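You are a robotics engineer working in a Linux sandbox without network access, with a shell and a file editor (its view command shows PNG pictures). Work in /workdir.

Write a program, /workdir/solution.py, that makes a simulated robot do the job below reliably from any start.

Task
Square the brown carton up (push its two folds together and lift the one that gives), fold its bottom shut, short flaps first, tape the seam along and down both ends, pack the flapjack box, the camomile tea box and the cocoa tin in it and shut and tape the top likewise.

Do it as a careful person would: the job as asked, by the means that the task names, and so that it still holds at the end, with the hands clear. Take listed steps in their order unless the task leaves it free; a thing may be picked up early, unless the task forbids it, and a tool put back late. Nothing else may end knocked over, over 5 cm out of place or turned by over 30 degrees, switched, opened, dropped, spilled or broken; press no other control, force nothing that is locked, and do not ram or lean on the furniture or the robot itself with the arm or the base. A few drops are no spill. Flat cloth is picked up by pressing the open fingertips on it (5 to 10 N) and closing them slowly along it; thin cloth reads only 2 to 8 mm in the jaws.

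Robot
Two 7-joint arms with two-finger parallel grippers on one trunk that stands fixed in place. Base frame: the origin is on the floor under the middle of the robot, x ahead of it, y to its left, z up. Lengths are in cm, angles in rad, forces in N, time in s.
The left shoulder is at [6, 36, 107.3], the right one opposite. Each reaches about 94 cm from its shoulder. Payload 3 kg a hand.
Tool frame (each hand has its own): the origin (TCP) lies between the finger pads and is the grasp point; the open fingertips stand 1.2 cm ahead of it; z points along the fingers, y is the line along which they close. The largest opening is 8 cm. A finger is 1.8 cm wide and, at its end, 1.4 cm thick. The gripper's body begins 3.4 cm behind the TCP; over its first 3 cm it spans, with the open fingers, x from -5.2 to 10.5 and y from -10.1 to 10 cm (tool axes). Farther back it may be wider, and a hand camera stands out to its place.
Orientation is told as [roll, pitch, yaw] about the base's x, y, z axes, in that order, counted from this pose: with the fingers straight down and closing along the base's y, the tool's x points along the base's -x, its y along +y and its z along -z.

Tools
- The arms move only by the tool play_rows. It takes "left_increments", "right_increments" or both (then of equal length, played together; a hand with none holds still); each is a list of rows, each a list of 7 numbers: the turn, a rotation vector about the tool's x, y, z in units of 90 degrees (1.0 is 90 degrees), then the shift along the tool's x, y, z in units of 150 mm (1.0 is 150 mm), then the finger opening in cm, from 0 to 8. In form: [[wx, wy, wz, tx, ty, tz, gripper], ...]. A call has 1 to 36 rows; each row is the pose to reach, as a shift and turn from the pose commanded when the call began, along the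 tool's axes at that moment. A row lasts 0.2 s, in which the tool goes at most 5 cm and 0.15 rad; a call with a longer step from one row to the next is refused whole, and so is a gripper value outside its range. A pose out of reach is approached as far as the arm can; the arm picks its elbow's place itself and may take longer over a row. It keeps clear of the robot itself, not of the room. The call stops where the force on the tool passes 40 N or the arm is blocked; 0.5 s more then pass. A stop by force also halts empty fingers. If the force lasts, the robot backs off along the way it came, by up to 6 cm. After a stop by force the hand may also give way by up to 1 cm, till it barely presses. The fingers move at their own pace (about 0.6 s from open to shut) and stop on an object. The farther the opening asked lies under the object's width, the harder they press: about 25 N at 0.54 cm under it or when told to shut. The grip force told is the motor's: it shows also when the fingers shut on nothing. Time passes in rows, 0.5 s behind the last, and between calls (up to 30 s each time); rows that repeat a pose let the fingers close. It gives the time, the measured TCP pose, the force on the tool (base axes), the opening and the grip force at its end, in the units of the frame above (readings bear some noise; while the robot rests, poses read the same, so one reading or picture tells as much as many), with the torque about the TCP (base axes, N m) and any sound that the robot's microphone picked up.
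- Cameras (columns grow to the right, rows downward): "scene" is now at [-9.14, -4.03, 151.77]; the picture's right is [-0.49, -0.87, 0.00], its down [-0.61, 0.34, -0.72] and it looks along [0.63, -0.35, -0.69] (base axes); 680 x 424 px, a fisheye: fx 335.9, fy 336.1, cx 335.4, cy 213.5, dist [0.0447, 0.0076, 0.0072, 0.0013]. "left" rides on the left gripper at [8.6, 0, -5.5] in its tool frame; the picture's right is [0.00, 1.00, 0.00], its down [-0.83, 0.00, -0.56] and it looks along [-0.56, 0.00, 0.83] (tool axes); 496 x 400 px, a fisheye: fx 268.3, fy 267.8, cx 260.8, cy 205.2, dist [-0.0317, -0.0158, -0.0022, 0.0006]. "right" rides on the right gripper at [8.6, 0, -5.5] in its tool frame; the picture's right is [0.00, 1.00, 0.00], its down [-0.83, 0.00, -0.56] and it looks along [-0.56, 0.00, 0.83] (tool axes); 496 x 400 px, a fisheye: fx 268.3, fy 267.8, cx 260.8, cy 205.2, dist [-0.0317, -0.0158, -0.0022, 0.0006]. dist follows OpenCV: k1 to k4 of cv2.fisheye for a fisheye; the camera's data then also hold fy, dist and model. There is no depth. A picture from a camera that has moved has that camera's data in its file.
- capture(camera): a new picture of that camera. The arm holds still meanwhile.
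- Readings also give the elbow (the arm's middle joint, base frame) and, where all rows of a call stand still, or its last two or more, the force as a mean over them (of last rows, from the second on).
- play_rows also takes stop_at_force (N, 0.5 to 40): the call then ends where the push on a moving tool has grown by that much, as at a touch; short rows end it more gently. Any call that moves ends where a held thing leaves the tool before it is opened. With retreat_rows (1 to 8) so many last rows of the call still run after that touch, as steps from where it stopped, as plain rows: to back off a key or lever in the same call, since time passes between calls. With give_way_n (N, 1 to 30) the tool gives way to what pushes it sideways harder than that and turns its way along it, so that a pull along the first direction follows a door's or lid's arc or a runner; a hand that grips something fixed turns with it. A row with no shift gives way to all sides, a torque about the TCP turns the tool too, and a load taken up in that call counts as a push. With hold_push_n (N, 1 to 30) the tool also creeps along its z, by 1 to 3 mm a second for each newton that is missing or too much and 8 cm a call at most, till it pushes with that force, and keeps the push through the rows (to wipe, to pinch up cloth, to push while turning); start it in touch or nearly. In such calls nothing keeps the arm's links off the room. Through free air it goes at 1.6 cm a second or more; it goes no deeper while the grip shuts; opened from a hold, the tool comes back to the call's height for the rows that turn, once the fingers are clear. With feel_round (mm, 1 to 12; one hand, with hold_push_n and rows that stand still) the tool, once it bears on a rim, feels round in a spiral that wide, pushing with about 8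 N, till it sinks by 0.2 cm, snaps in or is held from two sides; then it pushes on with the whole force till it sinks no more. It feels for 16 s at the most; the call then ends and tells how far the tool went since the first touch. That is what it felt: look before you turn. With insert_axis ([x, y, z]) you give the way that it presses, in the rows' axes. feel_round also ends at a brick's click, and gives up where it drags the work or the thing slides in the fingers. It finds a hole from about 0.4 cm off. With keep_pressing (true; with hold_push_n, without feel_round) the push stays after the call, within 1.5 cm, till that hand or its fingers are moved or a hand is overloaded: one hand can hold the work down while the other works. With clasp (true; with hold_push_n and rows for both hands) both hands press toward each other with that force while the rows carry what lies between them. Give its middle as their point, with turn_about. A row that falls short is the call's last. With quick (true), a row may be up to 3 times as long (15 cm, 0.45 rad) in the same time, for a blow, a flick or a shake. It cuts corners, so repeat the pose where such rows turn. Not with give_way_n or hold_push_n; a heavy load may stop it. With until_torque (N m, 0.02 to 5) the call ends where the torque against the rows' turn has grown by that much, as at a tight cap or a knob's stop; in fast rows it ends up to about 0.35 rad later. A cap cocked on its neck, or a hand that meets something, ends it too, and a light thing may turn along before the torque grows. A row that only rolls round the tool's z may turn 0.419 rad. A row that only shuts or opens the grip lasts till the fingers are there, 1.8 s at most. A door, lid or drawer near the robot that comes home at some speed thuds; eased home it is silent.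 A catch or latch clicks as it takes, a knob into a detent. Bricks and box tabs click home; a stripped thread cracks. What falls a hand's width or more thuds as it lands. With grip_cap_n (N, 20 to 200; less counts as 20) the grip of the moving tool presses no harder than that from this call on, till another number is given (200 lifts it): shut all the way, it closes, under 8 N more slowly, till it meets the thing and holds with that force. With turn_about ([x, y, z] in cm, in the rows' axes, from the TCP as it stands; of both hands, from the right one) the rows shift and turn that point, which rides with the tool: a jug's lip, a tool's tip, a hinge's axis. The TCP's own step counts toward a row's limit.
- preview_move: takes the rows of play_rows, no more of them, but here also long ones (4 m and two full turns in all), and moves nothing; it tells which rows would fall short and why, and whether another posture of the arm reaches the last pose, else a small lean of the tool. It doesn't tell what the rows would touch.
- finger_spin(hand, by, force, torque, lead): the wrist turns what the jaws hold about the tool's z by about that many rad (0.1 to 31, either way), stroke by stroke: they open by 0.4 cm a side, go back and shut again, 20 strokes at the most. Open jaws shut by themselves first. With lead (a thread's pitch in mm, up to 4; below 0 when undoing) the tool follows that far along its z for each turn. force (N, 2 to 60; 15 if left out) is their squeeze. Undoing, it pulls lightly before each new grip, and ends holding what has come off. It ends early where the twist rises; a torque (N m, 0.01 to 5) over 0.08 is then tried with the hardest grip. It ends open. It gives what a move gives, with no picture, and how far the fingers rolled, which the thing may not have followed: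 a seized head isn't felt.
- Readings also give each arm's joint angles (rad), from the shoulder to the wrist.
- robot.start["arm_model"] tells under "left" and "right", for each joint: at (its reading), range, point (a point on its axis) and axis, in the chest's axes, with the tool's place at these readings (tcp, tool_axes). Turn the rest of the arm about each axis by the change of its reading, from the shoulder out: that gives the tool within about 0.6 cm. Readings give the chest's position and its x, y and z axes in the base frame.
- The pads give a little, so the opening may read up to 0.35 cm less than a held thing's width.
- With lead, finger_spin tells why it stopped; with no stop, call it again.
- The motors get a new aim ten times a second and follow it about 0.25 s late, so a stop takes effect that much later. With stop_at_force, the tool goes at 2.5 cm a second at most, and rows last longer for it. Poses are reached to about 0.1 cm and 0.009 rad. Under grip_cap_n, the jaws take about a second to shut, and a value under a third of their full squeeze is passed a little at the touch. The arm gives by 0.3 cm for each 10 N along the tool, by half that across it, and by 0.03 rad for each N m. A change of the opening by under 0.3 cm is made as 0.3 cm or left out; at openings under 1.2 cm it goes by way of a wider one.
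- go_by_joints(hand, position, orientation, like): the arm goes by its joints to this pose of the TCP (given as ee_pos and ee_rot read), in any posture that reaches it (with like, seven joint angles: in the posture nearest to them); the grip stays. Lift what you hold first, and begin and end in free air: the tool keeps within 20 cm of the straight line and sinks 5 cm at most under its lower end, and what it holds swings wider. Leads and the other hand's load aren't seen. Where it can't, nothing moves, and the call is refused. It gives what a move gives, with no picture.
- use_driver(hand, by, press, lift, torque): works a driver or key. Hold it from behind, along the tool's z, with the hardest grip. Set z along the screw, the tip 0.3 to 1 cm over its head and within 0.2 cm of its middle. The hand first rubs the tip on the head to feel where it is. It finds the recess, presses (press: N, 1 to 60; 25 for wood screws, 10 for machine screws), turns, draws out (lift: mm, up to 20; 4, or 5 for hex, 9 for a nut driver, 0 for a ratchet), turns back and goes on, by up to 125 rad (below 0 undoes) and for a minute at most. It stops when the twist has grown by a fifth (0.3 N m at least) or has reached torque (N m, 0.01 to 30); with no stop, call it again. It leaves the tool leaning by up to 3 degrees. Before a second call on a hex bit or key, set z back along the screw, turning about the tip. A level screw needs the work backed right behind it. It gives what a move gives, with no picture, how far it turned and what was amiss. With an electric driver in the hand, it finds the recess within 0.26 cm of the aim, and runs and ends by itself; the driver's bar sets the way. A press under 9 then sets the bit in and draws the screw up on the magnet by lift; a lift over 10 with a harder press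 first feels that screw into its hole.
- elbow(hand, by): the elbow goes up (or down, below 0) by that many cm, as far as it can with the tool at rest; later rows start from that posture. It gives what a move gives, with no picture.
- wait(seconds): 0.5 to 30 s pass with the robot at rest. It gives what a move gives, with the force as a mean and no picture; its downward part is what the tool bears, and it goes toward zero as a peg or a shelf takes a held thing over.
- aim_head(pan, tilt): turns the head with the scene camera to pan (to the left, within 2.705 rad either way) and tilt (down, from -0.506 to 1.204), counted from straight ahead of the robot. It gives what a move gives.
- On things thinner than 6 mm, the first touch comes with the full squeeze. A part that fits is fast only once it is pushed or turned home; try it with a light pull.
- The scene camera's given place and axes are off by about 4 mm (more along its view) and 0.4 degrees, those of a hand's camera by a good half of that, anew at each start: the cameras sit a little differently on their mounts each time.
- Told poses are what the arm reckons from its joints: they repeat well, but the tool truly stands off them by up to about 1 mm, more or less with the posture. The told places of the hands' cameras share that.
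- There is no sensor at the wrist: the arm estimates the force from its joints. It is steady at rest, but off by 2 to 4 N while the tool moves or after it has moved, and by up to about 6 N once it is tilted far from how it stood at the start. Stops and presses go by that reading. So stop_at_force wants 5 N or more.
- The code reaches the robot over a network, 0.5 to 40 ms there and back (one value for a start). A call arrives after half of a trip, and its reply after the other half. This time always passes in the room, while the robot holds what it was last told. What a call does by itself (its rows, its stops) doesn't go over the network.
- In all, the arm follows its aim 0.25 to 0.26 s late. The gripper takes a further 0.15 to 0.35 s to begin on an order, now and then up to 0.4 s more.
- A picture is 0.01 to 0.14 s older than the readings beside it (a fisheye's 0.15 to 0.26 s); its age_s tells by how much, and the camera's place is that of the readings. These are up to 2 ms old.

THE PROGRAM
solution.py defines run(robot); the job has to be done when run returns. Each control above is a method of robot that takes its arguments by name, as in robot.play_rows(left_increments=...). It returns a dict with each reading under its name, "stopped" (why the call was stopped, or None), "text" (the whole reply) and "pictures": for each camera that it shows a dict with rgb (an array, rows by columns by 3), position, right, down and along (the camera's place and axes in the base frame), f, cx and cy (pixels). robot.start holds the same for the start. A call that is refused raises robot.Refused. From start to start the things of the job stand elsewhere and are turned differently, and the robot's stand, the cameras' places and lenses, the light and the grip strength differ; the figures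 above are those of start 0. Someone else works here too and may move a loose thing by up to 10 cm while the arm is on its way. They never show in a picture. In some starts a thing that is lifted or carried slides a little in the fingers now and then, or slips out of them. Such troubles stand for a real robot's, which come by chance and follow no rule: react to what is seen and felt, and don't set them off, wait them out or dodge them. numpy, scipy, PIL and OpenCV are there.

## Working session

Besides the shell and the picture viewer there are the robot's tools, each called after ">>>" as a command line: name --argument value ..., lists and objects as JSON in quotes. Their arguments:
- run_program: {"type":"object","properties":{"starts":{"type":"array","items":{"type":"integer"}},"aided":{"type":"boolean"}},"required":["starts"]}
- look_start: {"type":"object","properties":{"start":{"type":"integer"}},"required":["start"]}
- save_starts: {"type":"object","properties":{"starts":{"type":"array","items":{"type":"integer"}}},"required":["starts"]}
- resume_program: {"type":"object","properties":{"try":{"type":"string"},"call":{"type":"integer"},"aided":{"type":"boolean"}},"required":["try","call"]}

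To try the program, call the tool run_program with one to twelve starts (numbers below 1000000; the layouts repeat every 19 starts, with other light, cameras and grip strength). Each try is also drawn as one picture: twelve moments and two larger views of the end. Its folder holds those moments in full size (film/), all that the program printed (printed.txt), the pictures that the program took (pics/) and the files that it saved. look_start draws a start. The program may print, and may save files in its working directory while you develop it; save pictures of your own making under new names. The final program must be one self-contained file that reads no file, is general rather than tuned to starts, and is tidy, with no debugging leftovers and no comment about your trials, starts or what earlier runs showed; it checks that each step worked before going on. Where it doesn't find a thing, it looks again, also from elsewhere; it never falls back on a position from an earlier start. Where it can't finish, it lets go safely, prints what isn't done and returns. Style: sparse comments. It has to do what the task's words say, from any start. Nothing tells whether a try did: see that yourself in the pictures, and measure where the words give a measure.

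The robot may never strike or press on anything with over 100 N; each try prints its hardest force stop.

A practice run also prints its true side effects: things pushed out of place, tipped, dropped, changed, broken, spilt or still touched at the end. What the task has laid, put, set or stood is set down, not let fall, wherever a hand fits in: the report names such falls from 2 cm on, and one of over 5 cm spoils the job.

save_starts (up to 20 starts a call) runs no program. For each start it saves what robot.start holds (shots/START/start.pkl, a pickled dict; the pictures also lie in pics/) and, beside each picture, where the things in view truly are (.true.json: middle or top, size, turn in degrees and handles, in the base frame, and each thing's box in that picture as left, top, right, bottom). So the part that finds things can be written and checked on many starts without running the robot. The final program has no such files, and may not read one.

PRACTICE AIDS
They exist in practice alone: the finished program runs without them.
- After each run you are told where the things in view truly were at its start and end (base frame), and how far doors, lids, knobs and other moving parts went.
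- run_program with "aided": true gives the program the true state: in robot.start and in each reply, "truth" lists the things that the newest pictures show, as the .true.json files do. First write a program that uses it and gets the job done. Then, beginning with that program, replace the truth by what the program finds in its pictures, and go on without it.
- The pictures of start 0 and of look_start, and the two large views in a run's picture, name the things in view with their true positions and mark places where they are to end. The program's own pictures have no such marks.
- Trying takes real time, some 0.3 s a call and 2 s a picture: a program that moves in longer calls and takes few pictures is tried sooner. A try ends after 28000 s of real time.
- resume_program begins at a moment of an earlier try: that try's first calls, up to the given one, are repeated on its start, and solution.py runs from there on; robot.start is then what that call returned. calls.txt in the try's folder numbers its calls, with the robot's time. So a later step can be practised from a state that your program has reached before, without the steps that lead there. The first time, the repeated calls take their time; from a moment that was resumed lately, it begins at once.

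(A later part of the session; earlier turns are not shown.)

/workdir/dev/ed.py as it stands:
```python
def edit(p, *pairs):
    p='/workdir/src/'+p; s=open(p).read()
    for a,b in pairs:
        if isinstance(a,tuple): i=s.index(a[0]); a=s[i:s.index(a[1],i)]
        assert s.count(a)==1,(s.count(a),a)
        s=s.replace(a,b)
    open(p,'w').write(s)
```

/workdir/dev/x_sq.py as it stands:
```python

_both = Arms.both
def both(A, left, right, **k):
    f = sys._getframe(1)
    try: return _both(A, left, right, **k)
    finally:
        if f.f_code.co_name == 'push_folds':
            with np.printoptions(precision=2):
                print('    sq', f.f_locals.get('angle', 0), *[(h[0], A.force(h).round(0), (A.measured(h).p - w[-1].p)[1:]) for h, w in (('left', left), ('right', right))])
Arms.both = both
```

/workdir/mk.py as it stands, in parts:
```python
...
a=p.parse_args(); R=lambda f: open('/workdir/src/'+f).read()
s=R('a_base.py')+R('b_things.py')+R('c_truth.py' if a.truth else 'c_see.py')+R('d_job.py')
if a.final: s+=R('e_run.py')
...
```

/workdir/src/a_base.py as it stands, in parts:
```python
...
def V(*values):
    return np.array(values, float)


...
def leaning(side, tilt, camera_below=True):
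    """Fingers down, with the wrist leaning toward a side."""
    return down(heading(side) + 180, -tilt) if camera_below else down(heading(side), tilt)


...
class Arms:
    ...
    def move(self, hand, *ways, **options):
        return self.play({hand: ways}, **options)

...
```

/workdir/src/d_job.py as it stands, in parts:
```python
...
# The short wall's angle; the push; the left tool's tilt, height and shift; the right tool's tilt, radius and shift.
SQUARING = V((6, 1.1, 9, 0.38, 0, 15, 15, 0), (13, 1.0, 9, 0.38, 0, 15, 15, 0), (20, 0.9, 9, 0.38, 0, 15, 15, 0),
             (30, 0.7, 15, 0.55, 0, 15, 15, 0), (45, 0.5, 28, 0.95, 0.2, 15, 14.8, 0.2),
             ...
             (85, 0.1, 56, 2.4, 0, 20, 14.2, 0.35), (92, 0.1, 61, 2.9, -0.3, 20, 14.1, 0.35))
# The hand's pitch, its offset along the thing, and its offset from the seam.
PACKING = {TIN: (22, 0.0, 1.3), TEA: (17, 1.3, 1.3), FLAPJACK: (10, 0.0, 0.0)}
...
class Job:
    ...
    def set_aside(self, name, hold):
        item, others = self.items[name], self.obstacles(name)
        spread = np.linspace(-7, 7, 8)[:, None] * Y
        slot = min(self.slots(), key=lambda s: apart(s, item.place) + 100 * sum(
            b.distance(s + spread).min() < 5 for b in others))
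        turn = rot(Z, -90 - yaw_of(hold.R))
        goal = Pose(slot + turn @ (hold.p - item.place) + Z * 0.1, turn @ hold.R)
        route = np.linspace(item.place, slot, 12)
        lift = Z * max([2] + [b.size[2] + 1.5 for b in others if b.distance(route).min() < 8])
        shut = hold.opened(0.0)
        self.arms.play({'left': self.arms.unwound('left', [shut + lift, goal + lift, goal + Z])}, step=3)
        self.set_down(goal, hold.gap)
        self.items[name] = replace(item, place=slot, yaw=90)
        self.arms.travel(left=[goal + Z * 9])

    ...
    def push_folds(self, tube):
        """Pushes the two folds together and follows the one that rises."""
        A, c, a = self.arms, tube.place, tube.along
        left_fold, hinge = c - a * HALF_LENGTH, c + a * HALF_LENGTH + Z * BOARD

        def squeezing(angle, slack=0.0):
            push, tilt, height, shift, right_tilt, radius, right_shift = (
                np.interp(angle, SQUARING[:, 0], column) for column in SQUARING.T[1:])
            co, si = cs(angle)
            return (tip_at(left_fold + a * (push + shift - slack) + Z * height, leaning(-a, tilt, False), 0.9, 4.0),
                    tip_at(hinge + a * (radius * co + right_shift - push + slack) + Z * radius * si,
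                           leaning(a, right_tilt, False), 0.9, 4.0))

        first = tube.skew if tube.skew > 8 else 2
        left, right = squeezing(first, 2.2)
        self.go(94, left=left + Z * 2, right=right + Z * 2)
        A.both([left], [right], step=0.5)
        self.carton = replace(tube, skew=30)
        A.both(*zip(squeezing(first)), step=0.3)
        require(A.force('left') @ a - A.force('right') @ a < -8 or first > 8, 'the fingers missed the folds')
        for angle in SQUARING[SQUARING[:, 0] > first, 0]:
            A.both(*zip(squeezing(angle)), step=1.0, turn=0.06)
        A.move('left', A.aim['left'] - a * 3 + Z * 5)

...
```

>>> run_program --starts '[26,52,68,71,74,50]' --aided true

```text
start 26: the program ran to its end; ended at 272 s after 142 calls; force stops 0; side effects: none; picture: runs/086_start26/film.png
truly, at the start (base frame, cm): brown carton middle [73.7, -20.0, 74.2], turned -111.0 degrees; flapjack box middle [62.6, 9.3, 76.1], turned 64.0 degrees; brown carton inside top [69.1, -18.2, 81.8], turned -111.0 degrees; camomile tea box middle [77.1, 1.4, 76.4], turned 166.0 degrees; cocoa tin middle [51.3, 10.5, 76.8], turned 155.0 degrees; brown carton back bottom flap middle [59.6, -30.5, 75.1], turned to 0.0 degrees (shut 90.0, open 0.0); brown carton back wall middle [68.3, -33.9, 75.1], turned to 178.0 degrees (shut 90.0, open 0.0); brown carton front bottom flap middle [65.0, -16.6, 74.2], turned to 0.0 degrees (shut 90.0, open 0.0); brown carton left bottom flap middle [66.6, -13.4, 74.8], turned to 0.0 degrees (shut 90.0, open 0.0); brown carton back top flap middle [77.1, -37.3, 75.1], turned to 0.0 degrees (shut 90.0, open 0.0); brown carton left wall middle [75.0, -16.7, 74.8], turned to 2.0 degrees (shut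 90.0, open 0.0); brown carton front top flap middle [82.5, -23.4, 74.2], turned to 0.0 degrees (shut 90.0, open 0.0); red tape gun middle [77.7, -53.4, 76.9], turned 12.0 degrees; brown carton left top flap middle [83.4, -19.9, 74.8], turned to 0.0 degrees (shut 90.0, open 0.0)
truly, at the end (base frame, cm): brown carton middle [58.6, -9.0, 87.1], turned -90.0 degrees; flapjack box middle [65.5, 32.9, 76.1], turned 90.0 degrees; camomile tea box middle [75.0, 32.8, 76.4], turned 90.0 degrees; cocoa tin middle [56.0, 33.0, 76.8], turned 125.0 degrees; brown carton right bottom flap middle [66.5, -17.9, 94.7], turned to 51.6 degrees (shut 90.0, open 0.0); brown carton back bottom flap middle [74.1, -10.3, 96.5], turned to -2.2 degrees (shut 90.0, open 0.0); brown carton front bottom flap middle [58.6, -9.0, 96.5], turned to 0.8 degrees (shut 90.0, open 0.0); brown carton right wall middle [66.2, -20.9, 87.1], turned to 85.2 degrees (shut 90.0, open 0.0); brown carton left bottom flap middle [66.3, 1.5, 96.1], turned to 0.0 degrees (shut 90.0, open 0.0); brown carton back wall middle [73.9, -10.3, 87.1], turned to 94.8 degrees (shut 90.0, open 0.0); brown carton left wall middle [66.3, 1.5, 87.1], turned to 85.2 degrees (shut 90.0, open 0.0); brown carton right top flap middle [66.2, -20.9, 78.2], turned to 0.1 degrees (shut 90.0, open 0.0); brown carton back top flap middle [73.9, -10.3, 77.8], turned to 0.1 degrees (shut 90.0, open 0.0); brown carton front top flap middle [58.7, -9.0, 77.8], turned to 1.6 degrees (shut 90.0, open 0.0); brown carton left top flap middle [66.3, 1.5, 78.2], turned to 0.0 degrees (shut 90.0, open 0.0)
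truly, parts that move: brown carton back bottom flap turns from 90 (shut) to 0 (open) degrees: 0 at the start, -5.6 to 0.1 on the way, -2.2 at the end; brown carton back wall turns from 90 (shut) to 0 (open) degrees: 178 at the start, 89 to 178 on the way, 94.8 at the end; brown carton front bottom flap turns from 90 (shut) to 0 (open) degrees: 0 at the start, 0 to 0.8 on the way, 0.8 at the end; brown carton left bottom flap turns from 90 (shut) to 0 (open) degrees: 0 at the start, 0 to 0 on the way, 0 at the end; brown carton back top flap turns from 90 (shut) to 0 (open) degrees: 0 at the start, 0 to 0.1 on the way, 0.1 at the end; brown carton left wall turns from 90 (shut) to 0 (open) degrees: 2 at the start, 2 to 91 on the way, 85.2 at the end; brown carton front top flap turns from 90 (shut) to 0 (open) degrees: 0 at the start, 0 to 2.7 on the way, 1.6 at the end; brown carton left top flap turns from 90 (shut) to 0 (open) degrees: 0 at the start, 0 to 0 on the way, 0 at the end
72 Trouble: the carton did not open
96 Trouble: the carton did not open
142 DONE 142

start 52: the program ran to its end; ended at 214 s after 118 calls; force stops 1, the hardest at 40 N; side effects: none; picture: runs/086_start52/film.png
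truly, at the start (base frame, cm): brown carton middle [58.9, -23.8, 74.2], turned -91.0 degrees; flapjack box middle [71.9, 21.9, 76.1], turned 86.0 degrees; brown carton inside top [54.0, -23.7, 81.8], turned -91.0 degrees; camomile tea box middle [74.1, 4.0, 76.4], turned -5.0 degrees; cocoa tin middle [60.5, -6.9, 76.8], turned -68.0 degrees; brown carton back bottom flap middle [49.2, -38.6, 75.1], turned to 0.0 degrees (shut 90.0, open 0.0); brown carton front bottom flap middle [49.5, -23.6, 74.2], turned to 0.0 degrees (shut 90.0, open 0.0); brown carton left bottom flap middle [50.0, -20.1, 74.8], turned to 0.0 degrees (shut 90.0, open 0.0); brown carton back wall middle [58.6, -38.8, 75.1], turned to 178.0 degrees (shut 90.0, open 0.0); brown carton left wall middle [59.0, -20.3, 74.8], turned to 2.0 degrees (shut 90.0, open 0.0); brown carton back top flap middle [68.0, -39.0, 75.1], turned to 0.0 degrees (shut 90.0, open 0.0); brown carton front top flap middle [68.3, -24.0, 74.2], turned to 0.0 degrees (shut 90.0, open 0.0); brown carton left top flap middle [68.0, -20.5, 74.8], turned to 0.0 degrees (shut 90.0, open 0.0)
truly, at the end (base frame, cm): brown carton middle [58.5, -9.2, 87.1], turned -90.0 degrees; flapjack box middle [74.9, 30.7, 76.1], turned 87.0 degrees; camomile tea box middle [64.9, 33.1, 76.4], turned -90.0 degrees; cocoa tin middle [56.2, 33.1, 76.8], turned -98.0 degrees; brown carton right bottom flap middle [66.3, -17.8, 94.5], turned to 54.7 degrees (shut 90.0, open 0.0); brown carton back bottom flap middle [73.9, -10.3, 96.5], turned to -1.5 degrees (shut 90.0, open 0.0); brown carton front bottom flap middle [58.5, -9.2, 96.5], turned to 0.2 degrees (shut 90.0, open 0.0); brown carton right wall middle [66.1, -20.9, 87.1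], turned to 85.9 degrees (shut 90.0, open 0.0); brown carton left bottom flap middle [66.2, 1.4, 96.1], turned to 0.0 degrees (shut 90.0, open 0.0); brown carton back wall middle [73.8, -10.3, 87.1], turned to 94.1 degrees (shut 90.0, open 0.0); brown carton left wall middle [66.2, 1.4, 87.1], turned to 85.9 degrees (shut 90.0, open 0.0); brown carton right top flap middle [66.1, -20.9, 78.2], turned to -0.0 degrees (shut 90.0, open 0.0); brown carton back top flap middle [73.8, -10.3, 77.8], turned to -0.2 degrees (shut 90.0, open 0.0); brown carton front top flap middle [58.6, -9.2, 77.8], turned to 1.7 degrees (shut 90.0, open 0.0); brown carton left top flap middle [66.2, 1.4, 78.2], turned to 0.0 degrees (shut 90.0, open 0.0)
truly, parts that move: brown carton back bottom flap turns from 90 (shut) to 0 (open) degrees: 0 at the start, -5.2 to 0 on the way, -1.5 at the end; brown carton front bottom flap turns from 90 (shut) to 0 (open) degrees: 0 at the start, 0 to 0.2 on the way, 0.2 at the end; brown carton left bottom flap turns from 90 (shut) to 0 (open) degrees: 0 at the start, 0 to 0 on the way, 0 at the end; brown carton back wall turns from 90 (shut) to 0 (open) degrees: 178 at the start, 88.8 to 178 on the way, 94.1 at the end; brown carton left wall turns from 90 (shut) to 0 (open) degrees: 2 at the start, 2 to 91.2 on the way, 85.9 at the end; brown carton back top flap turns from 90 (shut) to 0 (open) degrees: 0 at the start, -0.2 to 0 on the way, -0.2 at the end; brown carton front top flap turns from 90 (shut) to 0 (open) degrees: 0 at the start, 0 to 2.1 on the way, 1.7 at the end; brown carton left top flap turns from 90 (shut) to 0 (open) degrees: 0 at the start, 0 to 0 on the way, 0 at the end
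24 Trouble: a thing slipped out of the left hand
38 Trouble: a thing slipped out of the left hand
52 Trouble: stopped in row 15 (left hand): the force on the tool passed its limit at 40 N (th
118 DONE 118

start 68: the program ran to its end; ended at 186 s after 94 calls; force stops 0; side effects: none; picture: runs/086_start68/film.png
truly, at the start (base frame, cm): brown carton middle [71.4, -21.0, 74.2], turned -87.0 degrees; flapjack box middle [63.8, 0.2, 76.1], turned 18.0 degrees; brown carton inside top [66.5, -21.3, 81.8], turned -87.0 degrees; camomile tea box middle [66.4, 20.3, 76.4], turned -8.0 degrees; cocoa tin middle [81.1, -2.2, 76.8], turned 77.0 degrees; brown carton back bottom flap middle [62.8, -36.4, 75.1], turned to 0.0 degrees (shut 90.0, open 0.0); brown carton front bottom flap middle [62.1, -21.5, 74.2], turned to 0.0 degrees (shut 90.0, open 0.0); brown carton left bottom flap middle [62.3, -17.9, 74.8], turned to 0.0 degrees (shut 90.0, open 0.0); brown carton back wall middle [72.1, -36.0, 75.1], turned to 178.0 degrees (shut 90.0, open 0.0); brown carton left wall middle [71.3, -17.5, 74.8], turned to 2.0 degrees (shut 90.0, open 0.0); brown carton back top flap middle [81.5, -35.5, 75.1], turned to 0.0 degrees (shut 90.0, open 0.0)
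truly, at the end (base frame, cm): brown carton middle [58.5, -9.5, 87.1], turned -90.0 degrees; flapjack box middle [59.3, 33.1, 76.1], turned 89.0 degrees; camomile tea box middle [68.9, 33.1, 76.4], turned -90.0 degrees; cocoa tin middle [78.5, 33.3, 76.8], turned 17.0 degrees; brown carton right bottom flap middle [66.4, -17.9, 94.3], turned to 58.8 degrees (shut 90.0, open 0.0); brown carton back bottom flap middle [73.9, -10.4, 96.5], turned to -1.3 degrees (shut 90.0, open 0.0); brown carton front bottom flap middle [58.5, -9.5, 96.5], turned to 0.1 degrees (shut 90.0, open 0.0); brown carton right wall middle [66.2, -21.1, 87.1], turned to 86.3 degrees (shut 90.0, open 0.0); brown carton left bottom flap middle [66.2, 1.2, 96.1], turned to 0.0 degrees (shut 90.0, open 0.0); brown carton back wall middle [73.9, -10.4, 87.1], turned to 93.7 degrees (shut 90.0, open 0.0); brown carton left wall middle [66.2, 1.2, 87.1], turned to 86.3 degrees (shut 90.0, open 0.0); brown carton right top flap middle [66.2, -21.1, 78.2], turned to -0.0 degrees (shut 90.0, open 0.0); brown carton back top flap middle [73.8, -10.4, 77.8], turned to 0.1 degrees (shut 90.0, open 0.0); brown carton front top flap middle [58.6, -9.5, 77.8], turned to 1.2 degrees (shut 90.0, open 0.0); brown carton left top flap middle [66.2, 1.2, 78.2], turned to 0.0 degrees (shut 90.0, open 0.0)
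truly, parts that move: brown carton back bottom flap turns from 90 (shut) to 0 (open) degrees: 0 at the start, -4.8 to 0 on the way, -1.3 at the end; brown carton front bottom flap turns from 90 (shut) to 0 (open) degrees: 0 at the start, 0 to 0.1 on the way, 0.1 at the end; brown carton left bottom flap turns from 90 (shut) to 0 (open) degrees: 0 at the start, 0 to 0 on the way, 0 at the end; brown carton back wall turns from 90 (shut) to 0 (open) degrees: 178 at the start, 88.7 to 178 on the way, 93.7 at the end; brown carton left wall turns from 90 (shut) to 0 (open) degrees: 2 at the start, 2 to 91.3 on the way, 86.3 at the end; brown carton back top flap turns from 90 (shut) to 0 (open) degrees: 0 at the start, 0 to 0.1 on the way, 0.1 at the end; brown carton left top flap turns from 90 (shut) to 0 (open) degrees: 0 at the start, 0 to 0 on the way, 0 at the end; brown carton front top flap turns from 90 (shut) to 0 (open) degrees: 0 at the start, 0 to 1.2 on the way, 1.2 at the end
94 DONE 94

start 71: the program ran to its end; ended at 173 s after 87 calls; force stops 0; side effects: none; picture: runs/086_start71/film.png
truly, at the start (base frame, cm): brown carton middle [58.9, -23.8, 74.2], turned -91.0 degrees; flapjack box middle [71.9, 21.9, 76.1], turned 86.0 degrees; brown carton inside top [54.0, -23.7, 81.8], turned -91.0 degrees; camomile tea box middle [74.1, 4.0, 76.4], turned -5.0 degrees; cocoa tin middle [60.5, -6.9, 76.8], turned -68.0 degrees; brown carton back bottom flap middle [49.2, -38.6, 75.1], turned to 0.0 degrees (shut 90.0, open 0.0); brown carton back wall middle [58.6, -38.8, 75.1], turned to 178.0 degrees (shut 90.0, open 0.0); brown carton back top flap middle [68.0, -39.0, 75.1], turned to 0.0 degrees (shut 90.0, open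 0.0); brown carton front bottom flap middle [49.5, -23.6, 74.2], turned to 0.0 degrees (shut 90.0, open 0.0); brown carton left bottom flap middle [50.0, -20.1, 74.8], turned to 0.0 degrees (shut 90.0, open 0.0); brown carton left wall middle [59.0, -20.3, 74.8], turned to 2.0 degrees (shut 90.0, open 0.0); brown carton front top flap middle [68.3, -24.0, 74.2], turned to 0.0 degrees (shut 90.0, open 0.0); brown carton left top flap middle [68.0, -20.5, 74.8], turned to 0.0 degrees (shut 90.0, open 0.0)
truly, at the end (base frame, cm): brown carton middle [58.6, -8.6, 87.1], turned -90.0 degrees; flapjack box middle [75.1, 32.7, 76.1], turned 90.0 degrees; camomile tea box middle [65.6, 32.7, 76.4], turned -90.0 degrees; cocoa tin middle [56.0, 32.5, 76.8], turned -67.0 degrees; brown carton right bottom flap middle [66.5, -18.0, 95.0], turned to 45.2 degrees (shut 90.0, open 0.0); brown carton back bottom flap middle [74.1, -10.3, 96.5], turned to -3.1 degrees (shut 90.0, open 0.0); brown carton front bottom flap middle [58.7, -8.6, 96.5], turned to 0.7 degrees (shut 90.0, open 0.0); brown carton right wall middle [66.2, -20.6, 87.1], turned to 83.6 degrees (shut 90.0, open 0.0); brown carton left bottom flap middle [66.3, 1.7, 96.1], turned to 0.0 degrees (shut 90.0, open 0.0); brown carton back wall middle [73.9, -10.3, 87.1], turned to 96.4 degrees (shut 90.0, open 0.0); brown carton left wall middle [66.3, 1.7, 87.1], turned to 83.6 degrees (shut 90.0, open 0.0); brown carton right top flap middle [66.2, -20.6, 78.2], turned to -0.0 degrees (shut 90.0, open 0.0); brown carton back top flap middle [73.9, -10.3, 77.8], turned to 0.1 degrees (shut 90.0, open 0.0); brown carton front top flap middle [58.7, -8.6, 77.8], turned to 1.5 degrees (shut 90.0, open 0.0); brown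 carton left top flap middle [66.3, 1.7, 78.2], turned to 0.0 degrees (shut 90.0, open 0.0)
truly, parts that move: brown carton back bottom flap turns from 90 (shut) to 0 (open) degrees: 0 at the start, -5.8 to 0 on the way, -3.1 at the end; brown carton back wall turns from 90 (shut) to 0 (open) degrees: 178 at the start, 88.8 to 178 on the way, 96.4 at the end; brown carton back top flap turns from 90 (shut) to 0 (open) degrees: 0 at the start, 0 to 0.2 on the way, 0.1 at the end; brown carton front bottom flap turns from 90 (shut) to 0 (open) degrees: 0 at the start, 0 to 0.7 on the way, 0.7 at the end; brown carton left bottom flap turns from 90 (shut) to 0 (open) degrees: 0 at the start, 0 to 0 on the way, 0 at the end; brown carton left wall turns from 90 (shut) to 0 (open) degrees: 2 at the start, 2 to 91.2 on the way, 83.6 at the end; brown carton front top flap turns from 90 (shut) to 0 (open) degrees: 0 at the start, 0 to 3.1 on the way, 1.5 at the end; brown carton left top flap turns from 90 (shut) to 0 (open) degrees: 0 at the start, 0 to 0 on the way, 0 at the end
87 DONE 87

start 74: the program ran to its end; ended at 208 s after 106 calls; force stops 0; side effects: none; picture: runs/086_start74/film.png
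truly, at the start (base frame, cm): flapjack box middle [59.2, 14.5, 76.1], turned -151.0 degrees; brown carton inside top [72.8, -17.6, 81.8], turned -132.0 degrees; camomile tea box middle [76.8, 4.7, 76.4], turned 124.0 degrees; cocoa tin middle [56.4, -13.4, 76.8], turned -89.0 degrees; brown carton right bottom flap middle [57.5, -28.7, 74.4], turned to -0.0 degrees (shut 90.0, open 0.0); brown carton back bottom flap middle [59.5, -25.8, 75.1], turned to 0.0 degrees (shut 90.0, open 0.0); brown carton back wall middle [66.5, -32.1, 75.1], turned to 178.0 degrees (shut 90.0, open 0.0); brown carton back top flap middle [73.6, -38.3, 75.1], turned to 0.0 degrees (shut 90.0, open 0.0); brown carton front bottom flap middle [69.5, -14.6, 74.2], turned to 0.0 degrees (shut 90.0, open 0.0); brown carton left bottom flap middle [72.1, -12.3, 74.8], turned to 0.0 degrees (shut 90.0, open 0.0)
truly, at the end (base frame, cm): brown carton middle [59.2, -8.2, 87.1], turned -91.0 degrees; flapjack box middle [56.3, 33.4, 76.1], turned 91.0 degrees; camomile tea box middle [74.9, 33.3, 76.4], turned 90.0 degrees; cocoa tin middle [65.5, 33.5, 76.8], turned -89.0 degrees; brown carton right bottom flap middle [66.9, -17.7, 95.0], turned to 45.3 degrees (shut 90.0, open 0.0); brown carton back bottom flap middle [74.7, -10.2, 96.5], turned to -3.0 degrees (shut 90.0, open 0.0); brown carton front bottom flap middle [59.3, -8.2, 96.5], turned to 0.7 degrees (shut 90.0, open 0.0); brown carton right wall middle [66.6, -20.4, 87.1], turned to 83.7 degrees (shut 90.0, open 0.0); brown carton left bottom flap middle [67.1, 2.0, 96.1], turned to 0.0 degrees (shut 90.0, open 0.0); brown carton back wall middle [74.5, -10.2, 87.1], turned to 96.3 degrees (shut 90.0, open 0.0); brown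 carton left wall middle [67.1, 2.0, 87.1], turned to 83.7 degrees (shut 90.0, open 0.0); brown carton right top flap middle [66.6, -20.4, 78.2], turned to -0.0 degrees (shut 90.0, open 0.0); brown carton back top flap middle [74.4, -10.2, 77.8], turned to 0.0 degrees (shut 90.0, open 0.0); brown carton front top flap middle [59.3, -8.2, 77.8], turned to 1.6 degrees (shut 90.0, open 0.0); brown carton left top flap middle [67.1, 2.0, 78.2], turned to 0.0 degrees (shut 90.0, open 0.0)
truly, parts that move: brown carton right bottom flap turns from 90 (shut) to 0 (open) degrees: -0 at the start, -0 to 69.9 on the way, 45.3 at the end; brown carton back bottom flap turns from 90 (shut) to 0 (open) degrees: 0 at the start, -6 to 0 on the way, -3 at the end; brown carton back wall turns from 90 (shut) to 0 (open) degrees: 178 at the start, 88.9 to 178 on the way, 96.3 at the end; brown carton back top flap turns from 90 (shut) to 0 (open) degrees: 0 at the start, 0 to 0 on the way, 0 at the end; brown carton front bottom flap turns from 90 (shut) to 0 (open) degrees: 0 at the start, 0 to 0.7 on the way, 0.7 at the end; brown carton left bottom flap turns from 90 (shut) to 0 (open) degrees: 0 at the start, 0 to 0 on the way, 0 at the end; brown carton left wall turns from 90 (shut) to 0 (open) degrees: 2 at the start, 2 to 91.1 on the way, 83.7 at the end; brown carton left top flap turns from 90 (shut) to 0 (open) degrees: 0 at the start, 0 to 0 on the way, 0 at the end
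23 Trouble: the left hand missed its hold
106 DONE 106

start 50: the program ran to its end; ended at 182 s after 94 calls; force stops 0; side effects: none; picture: runs/086_start50/film.png
truly, at the start (base frame, cm): brown carton middle [70.3, -23.4, 74.2], turned -65.0 degrees; flapjack box middle [79.1, 17.5, 76.1], turned 79.0 degrees; brown carton inside top [65.8, -25.5, 81.8], turned -65.0 degrees; camomile tea box middle [83.0, -2.9, 76.4], turned 4.0 degrees; cocoa tin middle [60.0, 7.1, 76.8], turned 84.0 degrees; brown carton left bottom flap middle [60.7, -24.1, 74.8], turned to 0.0 degrees (shut 90.0, open 0.0); brown carton front bottom flap middle [61.8, -27.4, 74.2], turned to 0.0 degrees (shut 90.0, open 0.0); brown carton left wall middle [68.8, -20.3, 74.8], turned to 2.0 degrees (shut 90.0, open 0.0); brown carton back bottom flap middle [68.2, -41.0, 75.1], turned to 0.0 degrees (shut 90.0, open 0.0); brown carton left top flap middle [76.9, -16.4, 74.8], turned to 0.0 degrees (shut 90.0, open 0.0); brown carton back wall middle [76.6, -37.0, 75.1], turned to 178.0 degrees (shut 90.0, open 0.0); brown carton front top flap middle [78.8, -19.5, 74.2], turned to 0.0 degrees (shut 90.0, open 0.0)
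truly, at the end (base frame, cm): brown carton middle [58.9, -9.1, 87.1], turned -90.0 degrees; flapjack box middle [78.4, 30.7, 76.1], turned 90.0 degrees; camomile tea box middle [68.9, 30.5, 76.4], turned -90.0 degrees; cocoa tin middle [59.5, 30.4, 76.8], turned 84.0 degrees; brown carton right bottom flap middle [66.7, -18.0, 94.7], turned to 50.6 degrees (shut 90.0, open 0.0); brown carton back bottom flap middle [74.3, -10.5, 96.5], turned to -2.3 degrees (shut 90.0, open 0.0); brown carton front bottom flap middle [58.9, -9.1, 96.5], turned to 0.5 degrees (shut 90.0, open 0.0); brown carton right wall middle [66.4, -21.0, 87.1], turned to 85.0 degrees (shut 90.0, open 0.0); brown carton left bottom flap middle [66.6, 1.4, 96.1], turned to 0.0 degrees (shut 90.0, open 0.0); brown carton back wall middle [74.2, -10.5, 87.1], turned to 95.0 degrees (shut 90.0, open 0.0); brown carton left wall middle [66.6, 1.4, 87.1], turned to 85.0 degrees (shut 90.0, open 0.0); brown carton right top flap middle [66.4, -21.0, 78.2], turned to -0.0 degrees (shut 90.0, open 0.0); brown carton back top flap middle [74.2, -10.5, 77.8], turned to 0.0 degrees (shut 90.0, open 0.0); brown carton front top flap middle [58.9, -9.1, 77.8], turned to 1.4 degrees (shut 90.0, open 0.0); brown carton left top flap middle [66.6, 1.4, 78.2], turned to 0.0 degrees (shut 90.0, open 0.0)
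truly, parts that move: brown carton left bottom flap turns from 90 (shut) to 0 (open) degrees: 0 at the start, 0 to 0 on the way, 0 at the end; brown carton front bottom flap turns from 90 (shut) to 0 (open) degrees: 0 at the start, 0 to 0.5 on the way, 0.5 at the end; brown carton left wall turns from 90 (shut) to 0 (open) degrees: 2 at the start, 2 to 90.7 on the way, 85 at the end; brown carton back bottom flap turns from 90 (shut) to 0 (open) degrees: 0 at the start, -5.6 to 0 on the way, -2.3 at the end; brown carton left top flap turns from 90 (shut) to 0 (open) degrees: 0 at the start, 0 to 0 on the way, 0 at the end; brown carton back wall turns from 90 (shut) to 0 (open) degrees: 178 at the start, 89.3 to 178 on the way, 95 at the end; brown carton front top flap turns from 90 (shut) to 0 (open) degrees: 0 at the start, 0 to 2.6 on the way, 1.4 at the end; brown carton back top flap turns from 90 (shut) to 0 (open) degrees: 0 at the start, 0 to 0 on the way, 0 at the end
94 DONE 94
```

```bash
cd /workdir; for s in 26 74 52; do echo "## $s"; grep "sq \|flat_carton\|at [0-9]\|STOP" runs/086_start$s/log.txt | cut -c1-200 | sed "s/array//g; s/[()',]//g; s/  */ /g"; done
```

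```text
## 26
 5 flat_carton 1.28 lying 73.3-20.3 -110.2 sk2 | true None 
 42 flat_carton 1.28 lying 73.2-20.3 -110.2 sk2 | true lying 73.7-20.0 -111.0 sk2 
 49 flat_carton 1.30 lying 67.8-11.0 -110.9 sk2 | true lying 68.3-10.4 -111.0 sk2 
 56 flat_carton 1.31 lying 65.9-9.8 -93.8 sk2 | true lying 66.3-9.3 -95.0 sk2 
 sq 0 l [-2. 1. 2.] [-0.02 -0.02] r [ 1. -0. 0.] [-0.02 0.02]
 sq 0 l [-0. 22. 4.] [1.02 0.02] r [ -1. -20. -1.] [-1.03 0.09]
 sq 6.0 l [0. 3. 1.] [-0.02 0.01] r [1. 0. 0.] [0.05 0.06]
 sq 13.0 l [0. 2. 1.] [-0.02 0.01] r [ 1. -0. -1.] [ 0.04 -0.04]
 sq 20.0 l [0. 1. 2.] [-0.02 0.01] r [ 0. -1. -0.] [0.05 0.03]
 sq 30.0 l [-1. 0. -1.] [-0.04 0.02] r [1. 1. 0.] [ 0.04 -0.02]
 sq 45.0 l [-0. 1. 0.] [-0.03 -0.01] r [-0. -0. -0.] [ 0.04 -0.02]
 sq 60.0 l [-2. 0. 0.] [-0.1 -0.01] r [0. 0. 1.] [ 0.01 -0.04]
 sq 75.0 l [-1. 0. 0.] [-0.01 -0.01] r [ 0. -1. -1.] [ 0.05 -0.02]
 sq 85.0 l [-1. -0. -1.] [-0.08 0.07] r [ 0. -0. 1.] [ 0.04 -0.04]
 sq 92.0 l [-0. -1. -2.] [-0.08 0.04] r [ 1. -1. 1.] [ 0.01 -0.07]
 at 71 Trouble [attempt:1702 square_up:1149 fold_first_flap:1096 require:25] [-2.6 2. 1. ] [ 0.3 -0.4 0.5] 5.98 3.98 [66.3 -2.8 90. ] [ 65.1 -21.8 89.3]
 sq 0 l [-2. 2. 2.] [-0.03 0.01] r [1. 0. 1.] [0.07 0.01]
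 sq 0 l [-1. 19. 3.] [1.01 0.01] r [ -2. -19. -0.] [-0.99 0.13]
 sq 6.0 l [-2. 0. 0.] [-0.03 -0.04] r [ 1. 0. -0.] [ 0.1 -0. ]
 sq 13.0 l [-2. -1. 0.] [-0.05 -0.05] r [ 0. -1. 0.] [ 0.09 -0.04]
 sq 20.0 l [-2. -1. 0.] [-0.04 -0.03] r [ 0. -0. 0.] [0.09 0.02]
 sq 30.0 l [-1. -1. -0.] [0.07 0.01] r [ 0. 0. -0.] [0.12 0.03]
 sq 45.0 l [-0. -0. 0.] [-0.02 0.02] r [ 1. 0. -0.] [ 0.08 -0.02]
 sq 60.0 l [-1. 1. 0.] [-0.06 -0.04] r [ 0. -1. 0.] [0.08 0.02]
 sq 75.0 l [-2. 1. -1.] [-0.02 -0.02] r [ 0. -0. 1.] [0.08 0.01]
 sq 85.0 l [-2. -2. -2.] [-0.08 -0.03] r [0. 1. 0.] [0.04 0.03]
 sq 92.0 l [-1. -1. -1.] [-0.11 0.04] r [-0. -0. -1.] [ 0.13 -0.05]
 at 95 Trouble [attempt:1702 square_up:1149 fold_first_flap:1096 require:25] [-0.9 0.2 0.4] [ 1.2 -0.7 0. ] 5.98 3.98 [66.6 -4.2 90. ] [ 65.4 -23.2 89.3]
 sq 0 l [-3. 0. -0.] [ 0.05 -0.02] r [1. 0. 0.] [ 0.01 -0.08]
 sq 0 l [-1. 20. 1.] [ 1.02 -0.08] r [ -2. -19. 0.] [-1.02 0.04]
 sq 6.0 l [-1. 20. 1.] [ 1.02 -0.07] r [ -0. -19. 3.] [-1.02 0.1 ]
 sq 13.0 l [-2. 19. 2.] [ 0.92 -0.08] r [ -1. -16. 2.] [-0.9 0.06]
 sq 20.0 l [-1. 17. -1.] [ 0.83 -0.08] r [ 0. -15. 2.] [-0.79 0.13]
 sq 30.0 l [-1. 12. 3.] [ 0.6 -0.05] r [ 0. -10. 3.] [-0.55 0.18]
 sq 45.0 l [ 0. 9. -2.] [ 0.48 -0.08] r [ 0. -7. 6.] [-0.4 0.24]
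 sq 60.0 l [ 0. 6. -2.] [ 0.34 -0.11] r [ 0. -8. 7.] [-0.31 0.27]
 sq 75.0 l [-1. 4. -1.] [0.09 0.01] r [-1. -5. 11.] [-0.24 0.48]
 sq 85.0 l [-1. -1. -2.] [-0.03 -0.03] r [-3. -3. 16.] [-0.23 0.72]
 sq 92.0 l [ 0. 3. -1.] [0.19 0.04] r [-1. -2. 18.] [-0.08 0.9 ]
## 74
 5 flat_carton 1.26 lying 76.4-20.7 -130.7 sk2 | true None 
 at 22 Trouble [clear_table:1020 park:983 take:951 gr:1863 grip:254 require:25] [ 0.3 -0.1 1.5] [ 0.5 -1.1 -1.6] 0.0 8.0 [77.2 4.5 77.3] [ 56. -42. 108.]
 54 flat_carton 1.29 lying 76.0-20.9 -131.3 sk2 | true lying 76.5-20.9 -132.0 sk2 
 61 flat_carton 1.29 lying 69.8-10.0 -131.8 sk2 | true lying 70.1-10.1 -132.0 sk2 
 68 flat_carton 1.33 lying 65.9-10.0 -94.0 sk2 | true lying 66.3-9.9 -94.0 sk2 
 sq 0 l [ 1. -0. 3.] [ 0.04 -0.06] r [ 0. -1. -0.] [-0.01 0.04]
 sq 0 l [ 1. 18. 2.] [ 1.04 -0.02] r [ -2. -20. -0.] [-1. 0.04]
 sq 6.0 l [ 1. 18. 1.] [ 1.05 -0.02] r [ -1. -20. 0.] [-1. 0.1]
 sq 13.0 l [ 1. 18. 1.] [ 0.95 -0.02] r [ 1. -18. 2.] [-0.88 0.12]
 sq 20.0 l [ 2. 15. 0.] [ 0.88 -0.02] r [ -1. -15. 3.] [-0.75 0.19]
 sq 30.0 l [ 3. 12. 0.] [ 0.67 -0.08] r [ -0. -11. 3.] [-0.53 0.17]
 sq 45.0 l [ 3. 9. -2.] [ 0.56 -0.09] r [ 0. -9. 4.] [-0.37 0.24]
 sq 60.0 l [ 3. 5. -2.] [ 0.42 -0.14] r [-1. -7. 4.] [-0.29 0.28]
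 sq 75.0 l [ 4. 3. -2.] [ 0.11 -0.12] r [-0. -6. 8.] [-0.2 0.51]
 sq 85.0 l [ 4. 1. -4.] [ 0.02 -0.03] r [-2. -5. 15.] [-0.23 0.76]
 sq 92.0 l [ 4. 4. -2.] [ 0.2 -0.04] r [-2. -3. 18.] [-0.1 0.94]
## 52
 5 flat_carton 1.37 lying 58.8-23.6 -90.7 sk2 | true lying 58.9-23.8 -91.0 sk2 
 STOP 23 stopped in row 5 left hand: the held thing left the tool; the commanded pose is now the measured one
 at 23 Trouble [clear_table:1020 park:988 set_aside:1006 play:186 check_holds:204] [-0.2 -1. 2. ] [ 1.3 1. -1.1] 1.12 8.01 [72.5 9.5 83. ] [ 56. -42. 108.]
 STOP 37 stopped in row 4 left hand: the held thing left the tool; the commanded pose is now the measured one
 at 37 Trouble [clear_table:1020 park:988 set_aside:1006 play:186 check_holds:204] [ 0.1 -0.6 0.4] [ 0.2 -0.1 -3.5] 1.6 8.01 [72.7 9.3 82.9] [ 56. -42. 108.]
 STOP 51 stopped in row 15 left hand: the force on the tool passed its limit at 40 N the readings are from after the
 at 51 Trouble [clear_table:1020 park:988 set_aside:1006 play:188 require:25] [ 0.6 -0.4 4.6] [ 0.7 0.9 -0.6] 5.32 8.01 [65.5 33. 80. ] [ 56. -42. 108.]
Trouble: stopped in row 15 left hand: the force on the tool passed its limit at 40 N the readings are from after the stop; the commanded pose is now the measured one
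 73 flat_carton 1.30 lying 58.7-23.7 -91.1 sk2 | true lying 58.9-23.8 -91.0 sk2 
 80 flat_carton 1.27 lying 65.8-10.5 -93.1 sk2 | true lying 66.1-10.8 -93.0 sk2 
 sq 0 l [2. 0. 2.] [-0.07 -0. ] r [-0. -0. -1.] [0.02 0.03]
 sq 0 l [ 2. 20. 1.] [ 0.98 -0.06] r [ -2. -20. -2.] [-1.06 0.01]
 sq 6.0 l [ 1. 20. 1.] [ 1.02 -0.06] r [ -2. -20. -3.] [-1.03 0.11]
 sq 13.0 l [ 1. 18. 2.] [ 0.95 -0.06] r [ -2. -17. -0.] [-0.89 0.09]
 sq 20.0 l [ 2. 16. 1.] [ 0.85 -0.06] r [ -2. -17. -0.] [-0.75 0.22]
 sq 30.0 l [ 1. 12. 1.] [ 0.65 -0.06] r [ -3. -12. 2.] [-0.56 0.21]
 sq 45.0 l [3. 9. 0.] [ 0.48 -0.06] r [ -1. -11. 5.] [-0.4 0.34]
 sq 60.0 l [4. 6. 0.] [0.4 0.02] r [-3. -7. 8.] [-0.32 0.42]
 sq 75.0 l [3. 2. 0.] [ 0.03 -0.04] r [-3. -6. 12.] [-0.24 0.66]
 sq 85.0 l [ 3. 0. -0.] [-0.09 -0.06] r [-2. -3. 18.] [-0.08 0.88]
 sq 92.0 l [2. 2. 2.] [0.14 0.09] r [-3. -2. 19.] [-0.04 1.07]
```

```bash
cd /workdir && cat > /tmp/e.py <<'EOF'
exec(open('dev/ed.py').read())
edit('d_job.py',
(('SQUARING = V(','# The hand\'s pitch'),'''SQUARING = V((6, 1.1, 9, 0.43, 0, 15, 15, 0), (13, 1.0, 9, 0.43, 0, 15, 15, 0), (20, 0.9, 9, 0.43, 0, 15, 15, 0),
             (30, 0.7, 15, 0.65, 0, 15, 15, 0), (45, 0.5, 28, 1.1, 0.2, 15, 14.8, 0.2),
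             (60, 0.3, 40, 1.45, 0.3, 15, 14.6, 0.3), (75, 0.2, 47, 1.7, 0, 20, 14.4, 0.35),
             (85, 0.1, 56, 2.8, 0, 20, 14.3, 0.35), (92, 0.1, 61, 3.4, -0.3, 20, 14.2, 0.35))
'''),
('''+ Z * radius * si,
                           leaning(a''','''+ Z * (radius * si - 0.15 * co),
                           leaning(a'''),
('''step=1.0, turn=0.06)
        A.move('left', A.aim['left'] - a * 3''','''step=min(1.0, angle / 15), turn=0.06)
        A.move('left', A.aim['left'] - a * 3'''),
('''[shut + lift, goal + lift, goal + Z])''','''[shut + lift, goal + lift])'''),
('''lift = Z * max([2] + ''','''lift = Z * max([3.5] + '''))
EOF
python /tmp/e.py; python mk.py --last 2 --extra dev/x_sq.py
```

```text
(no output)
```

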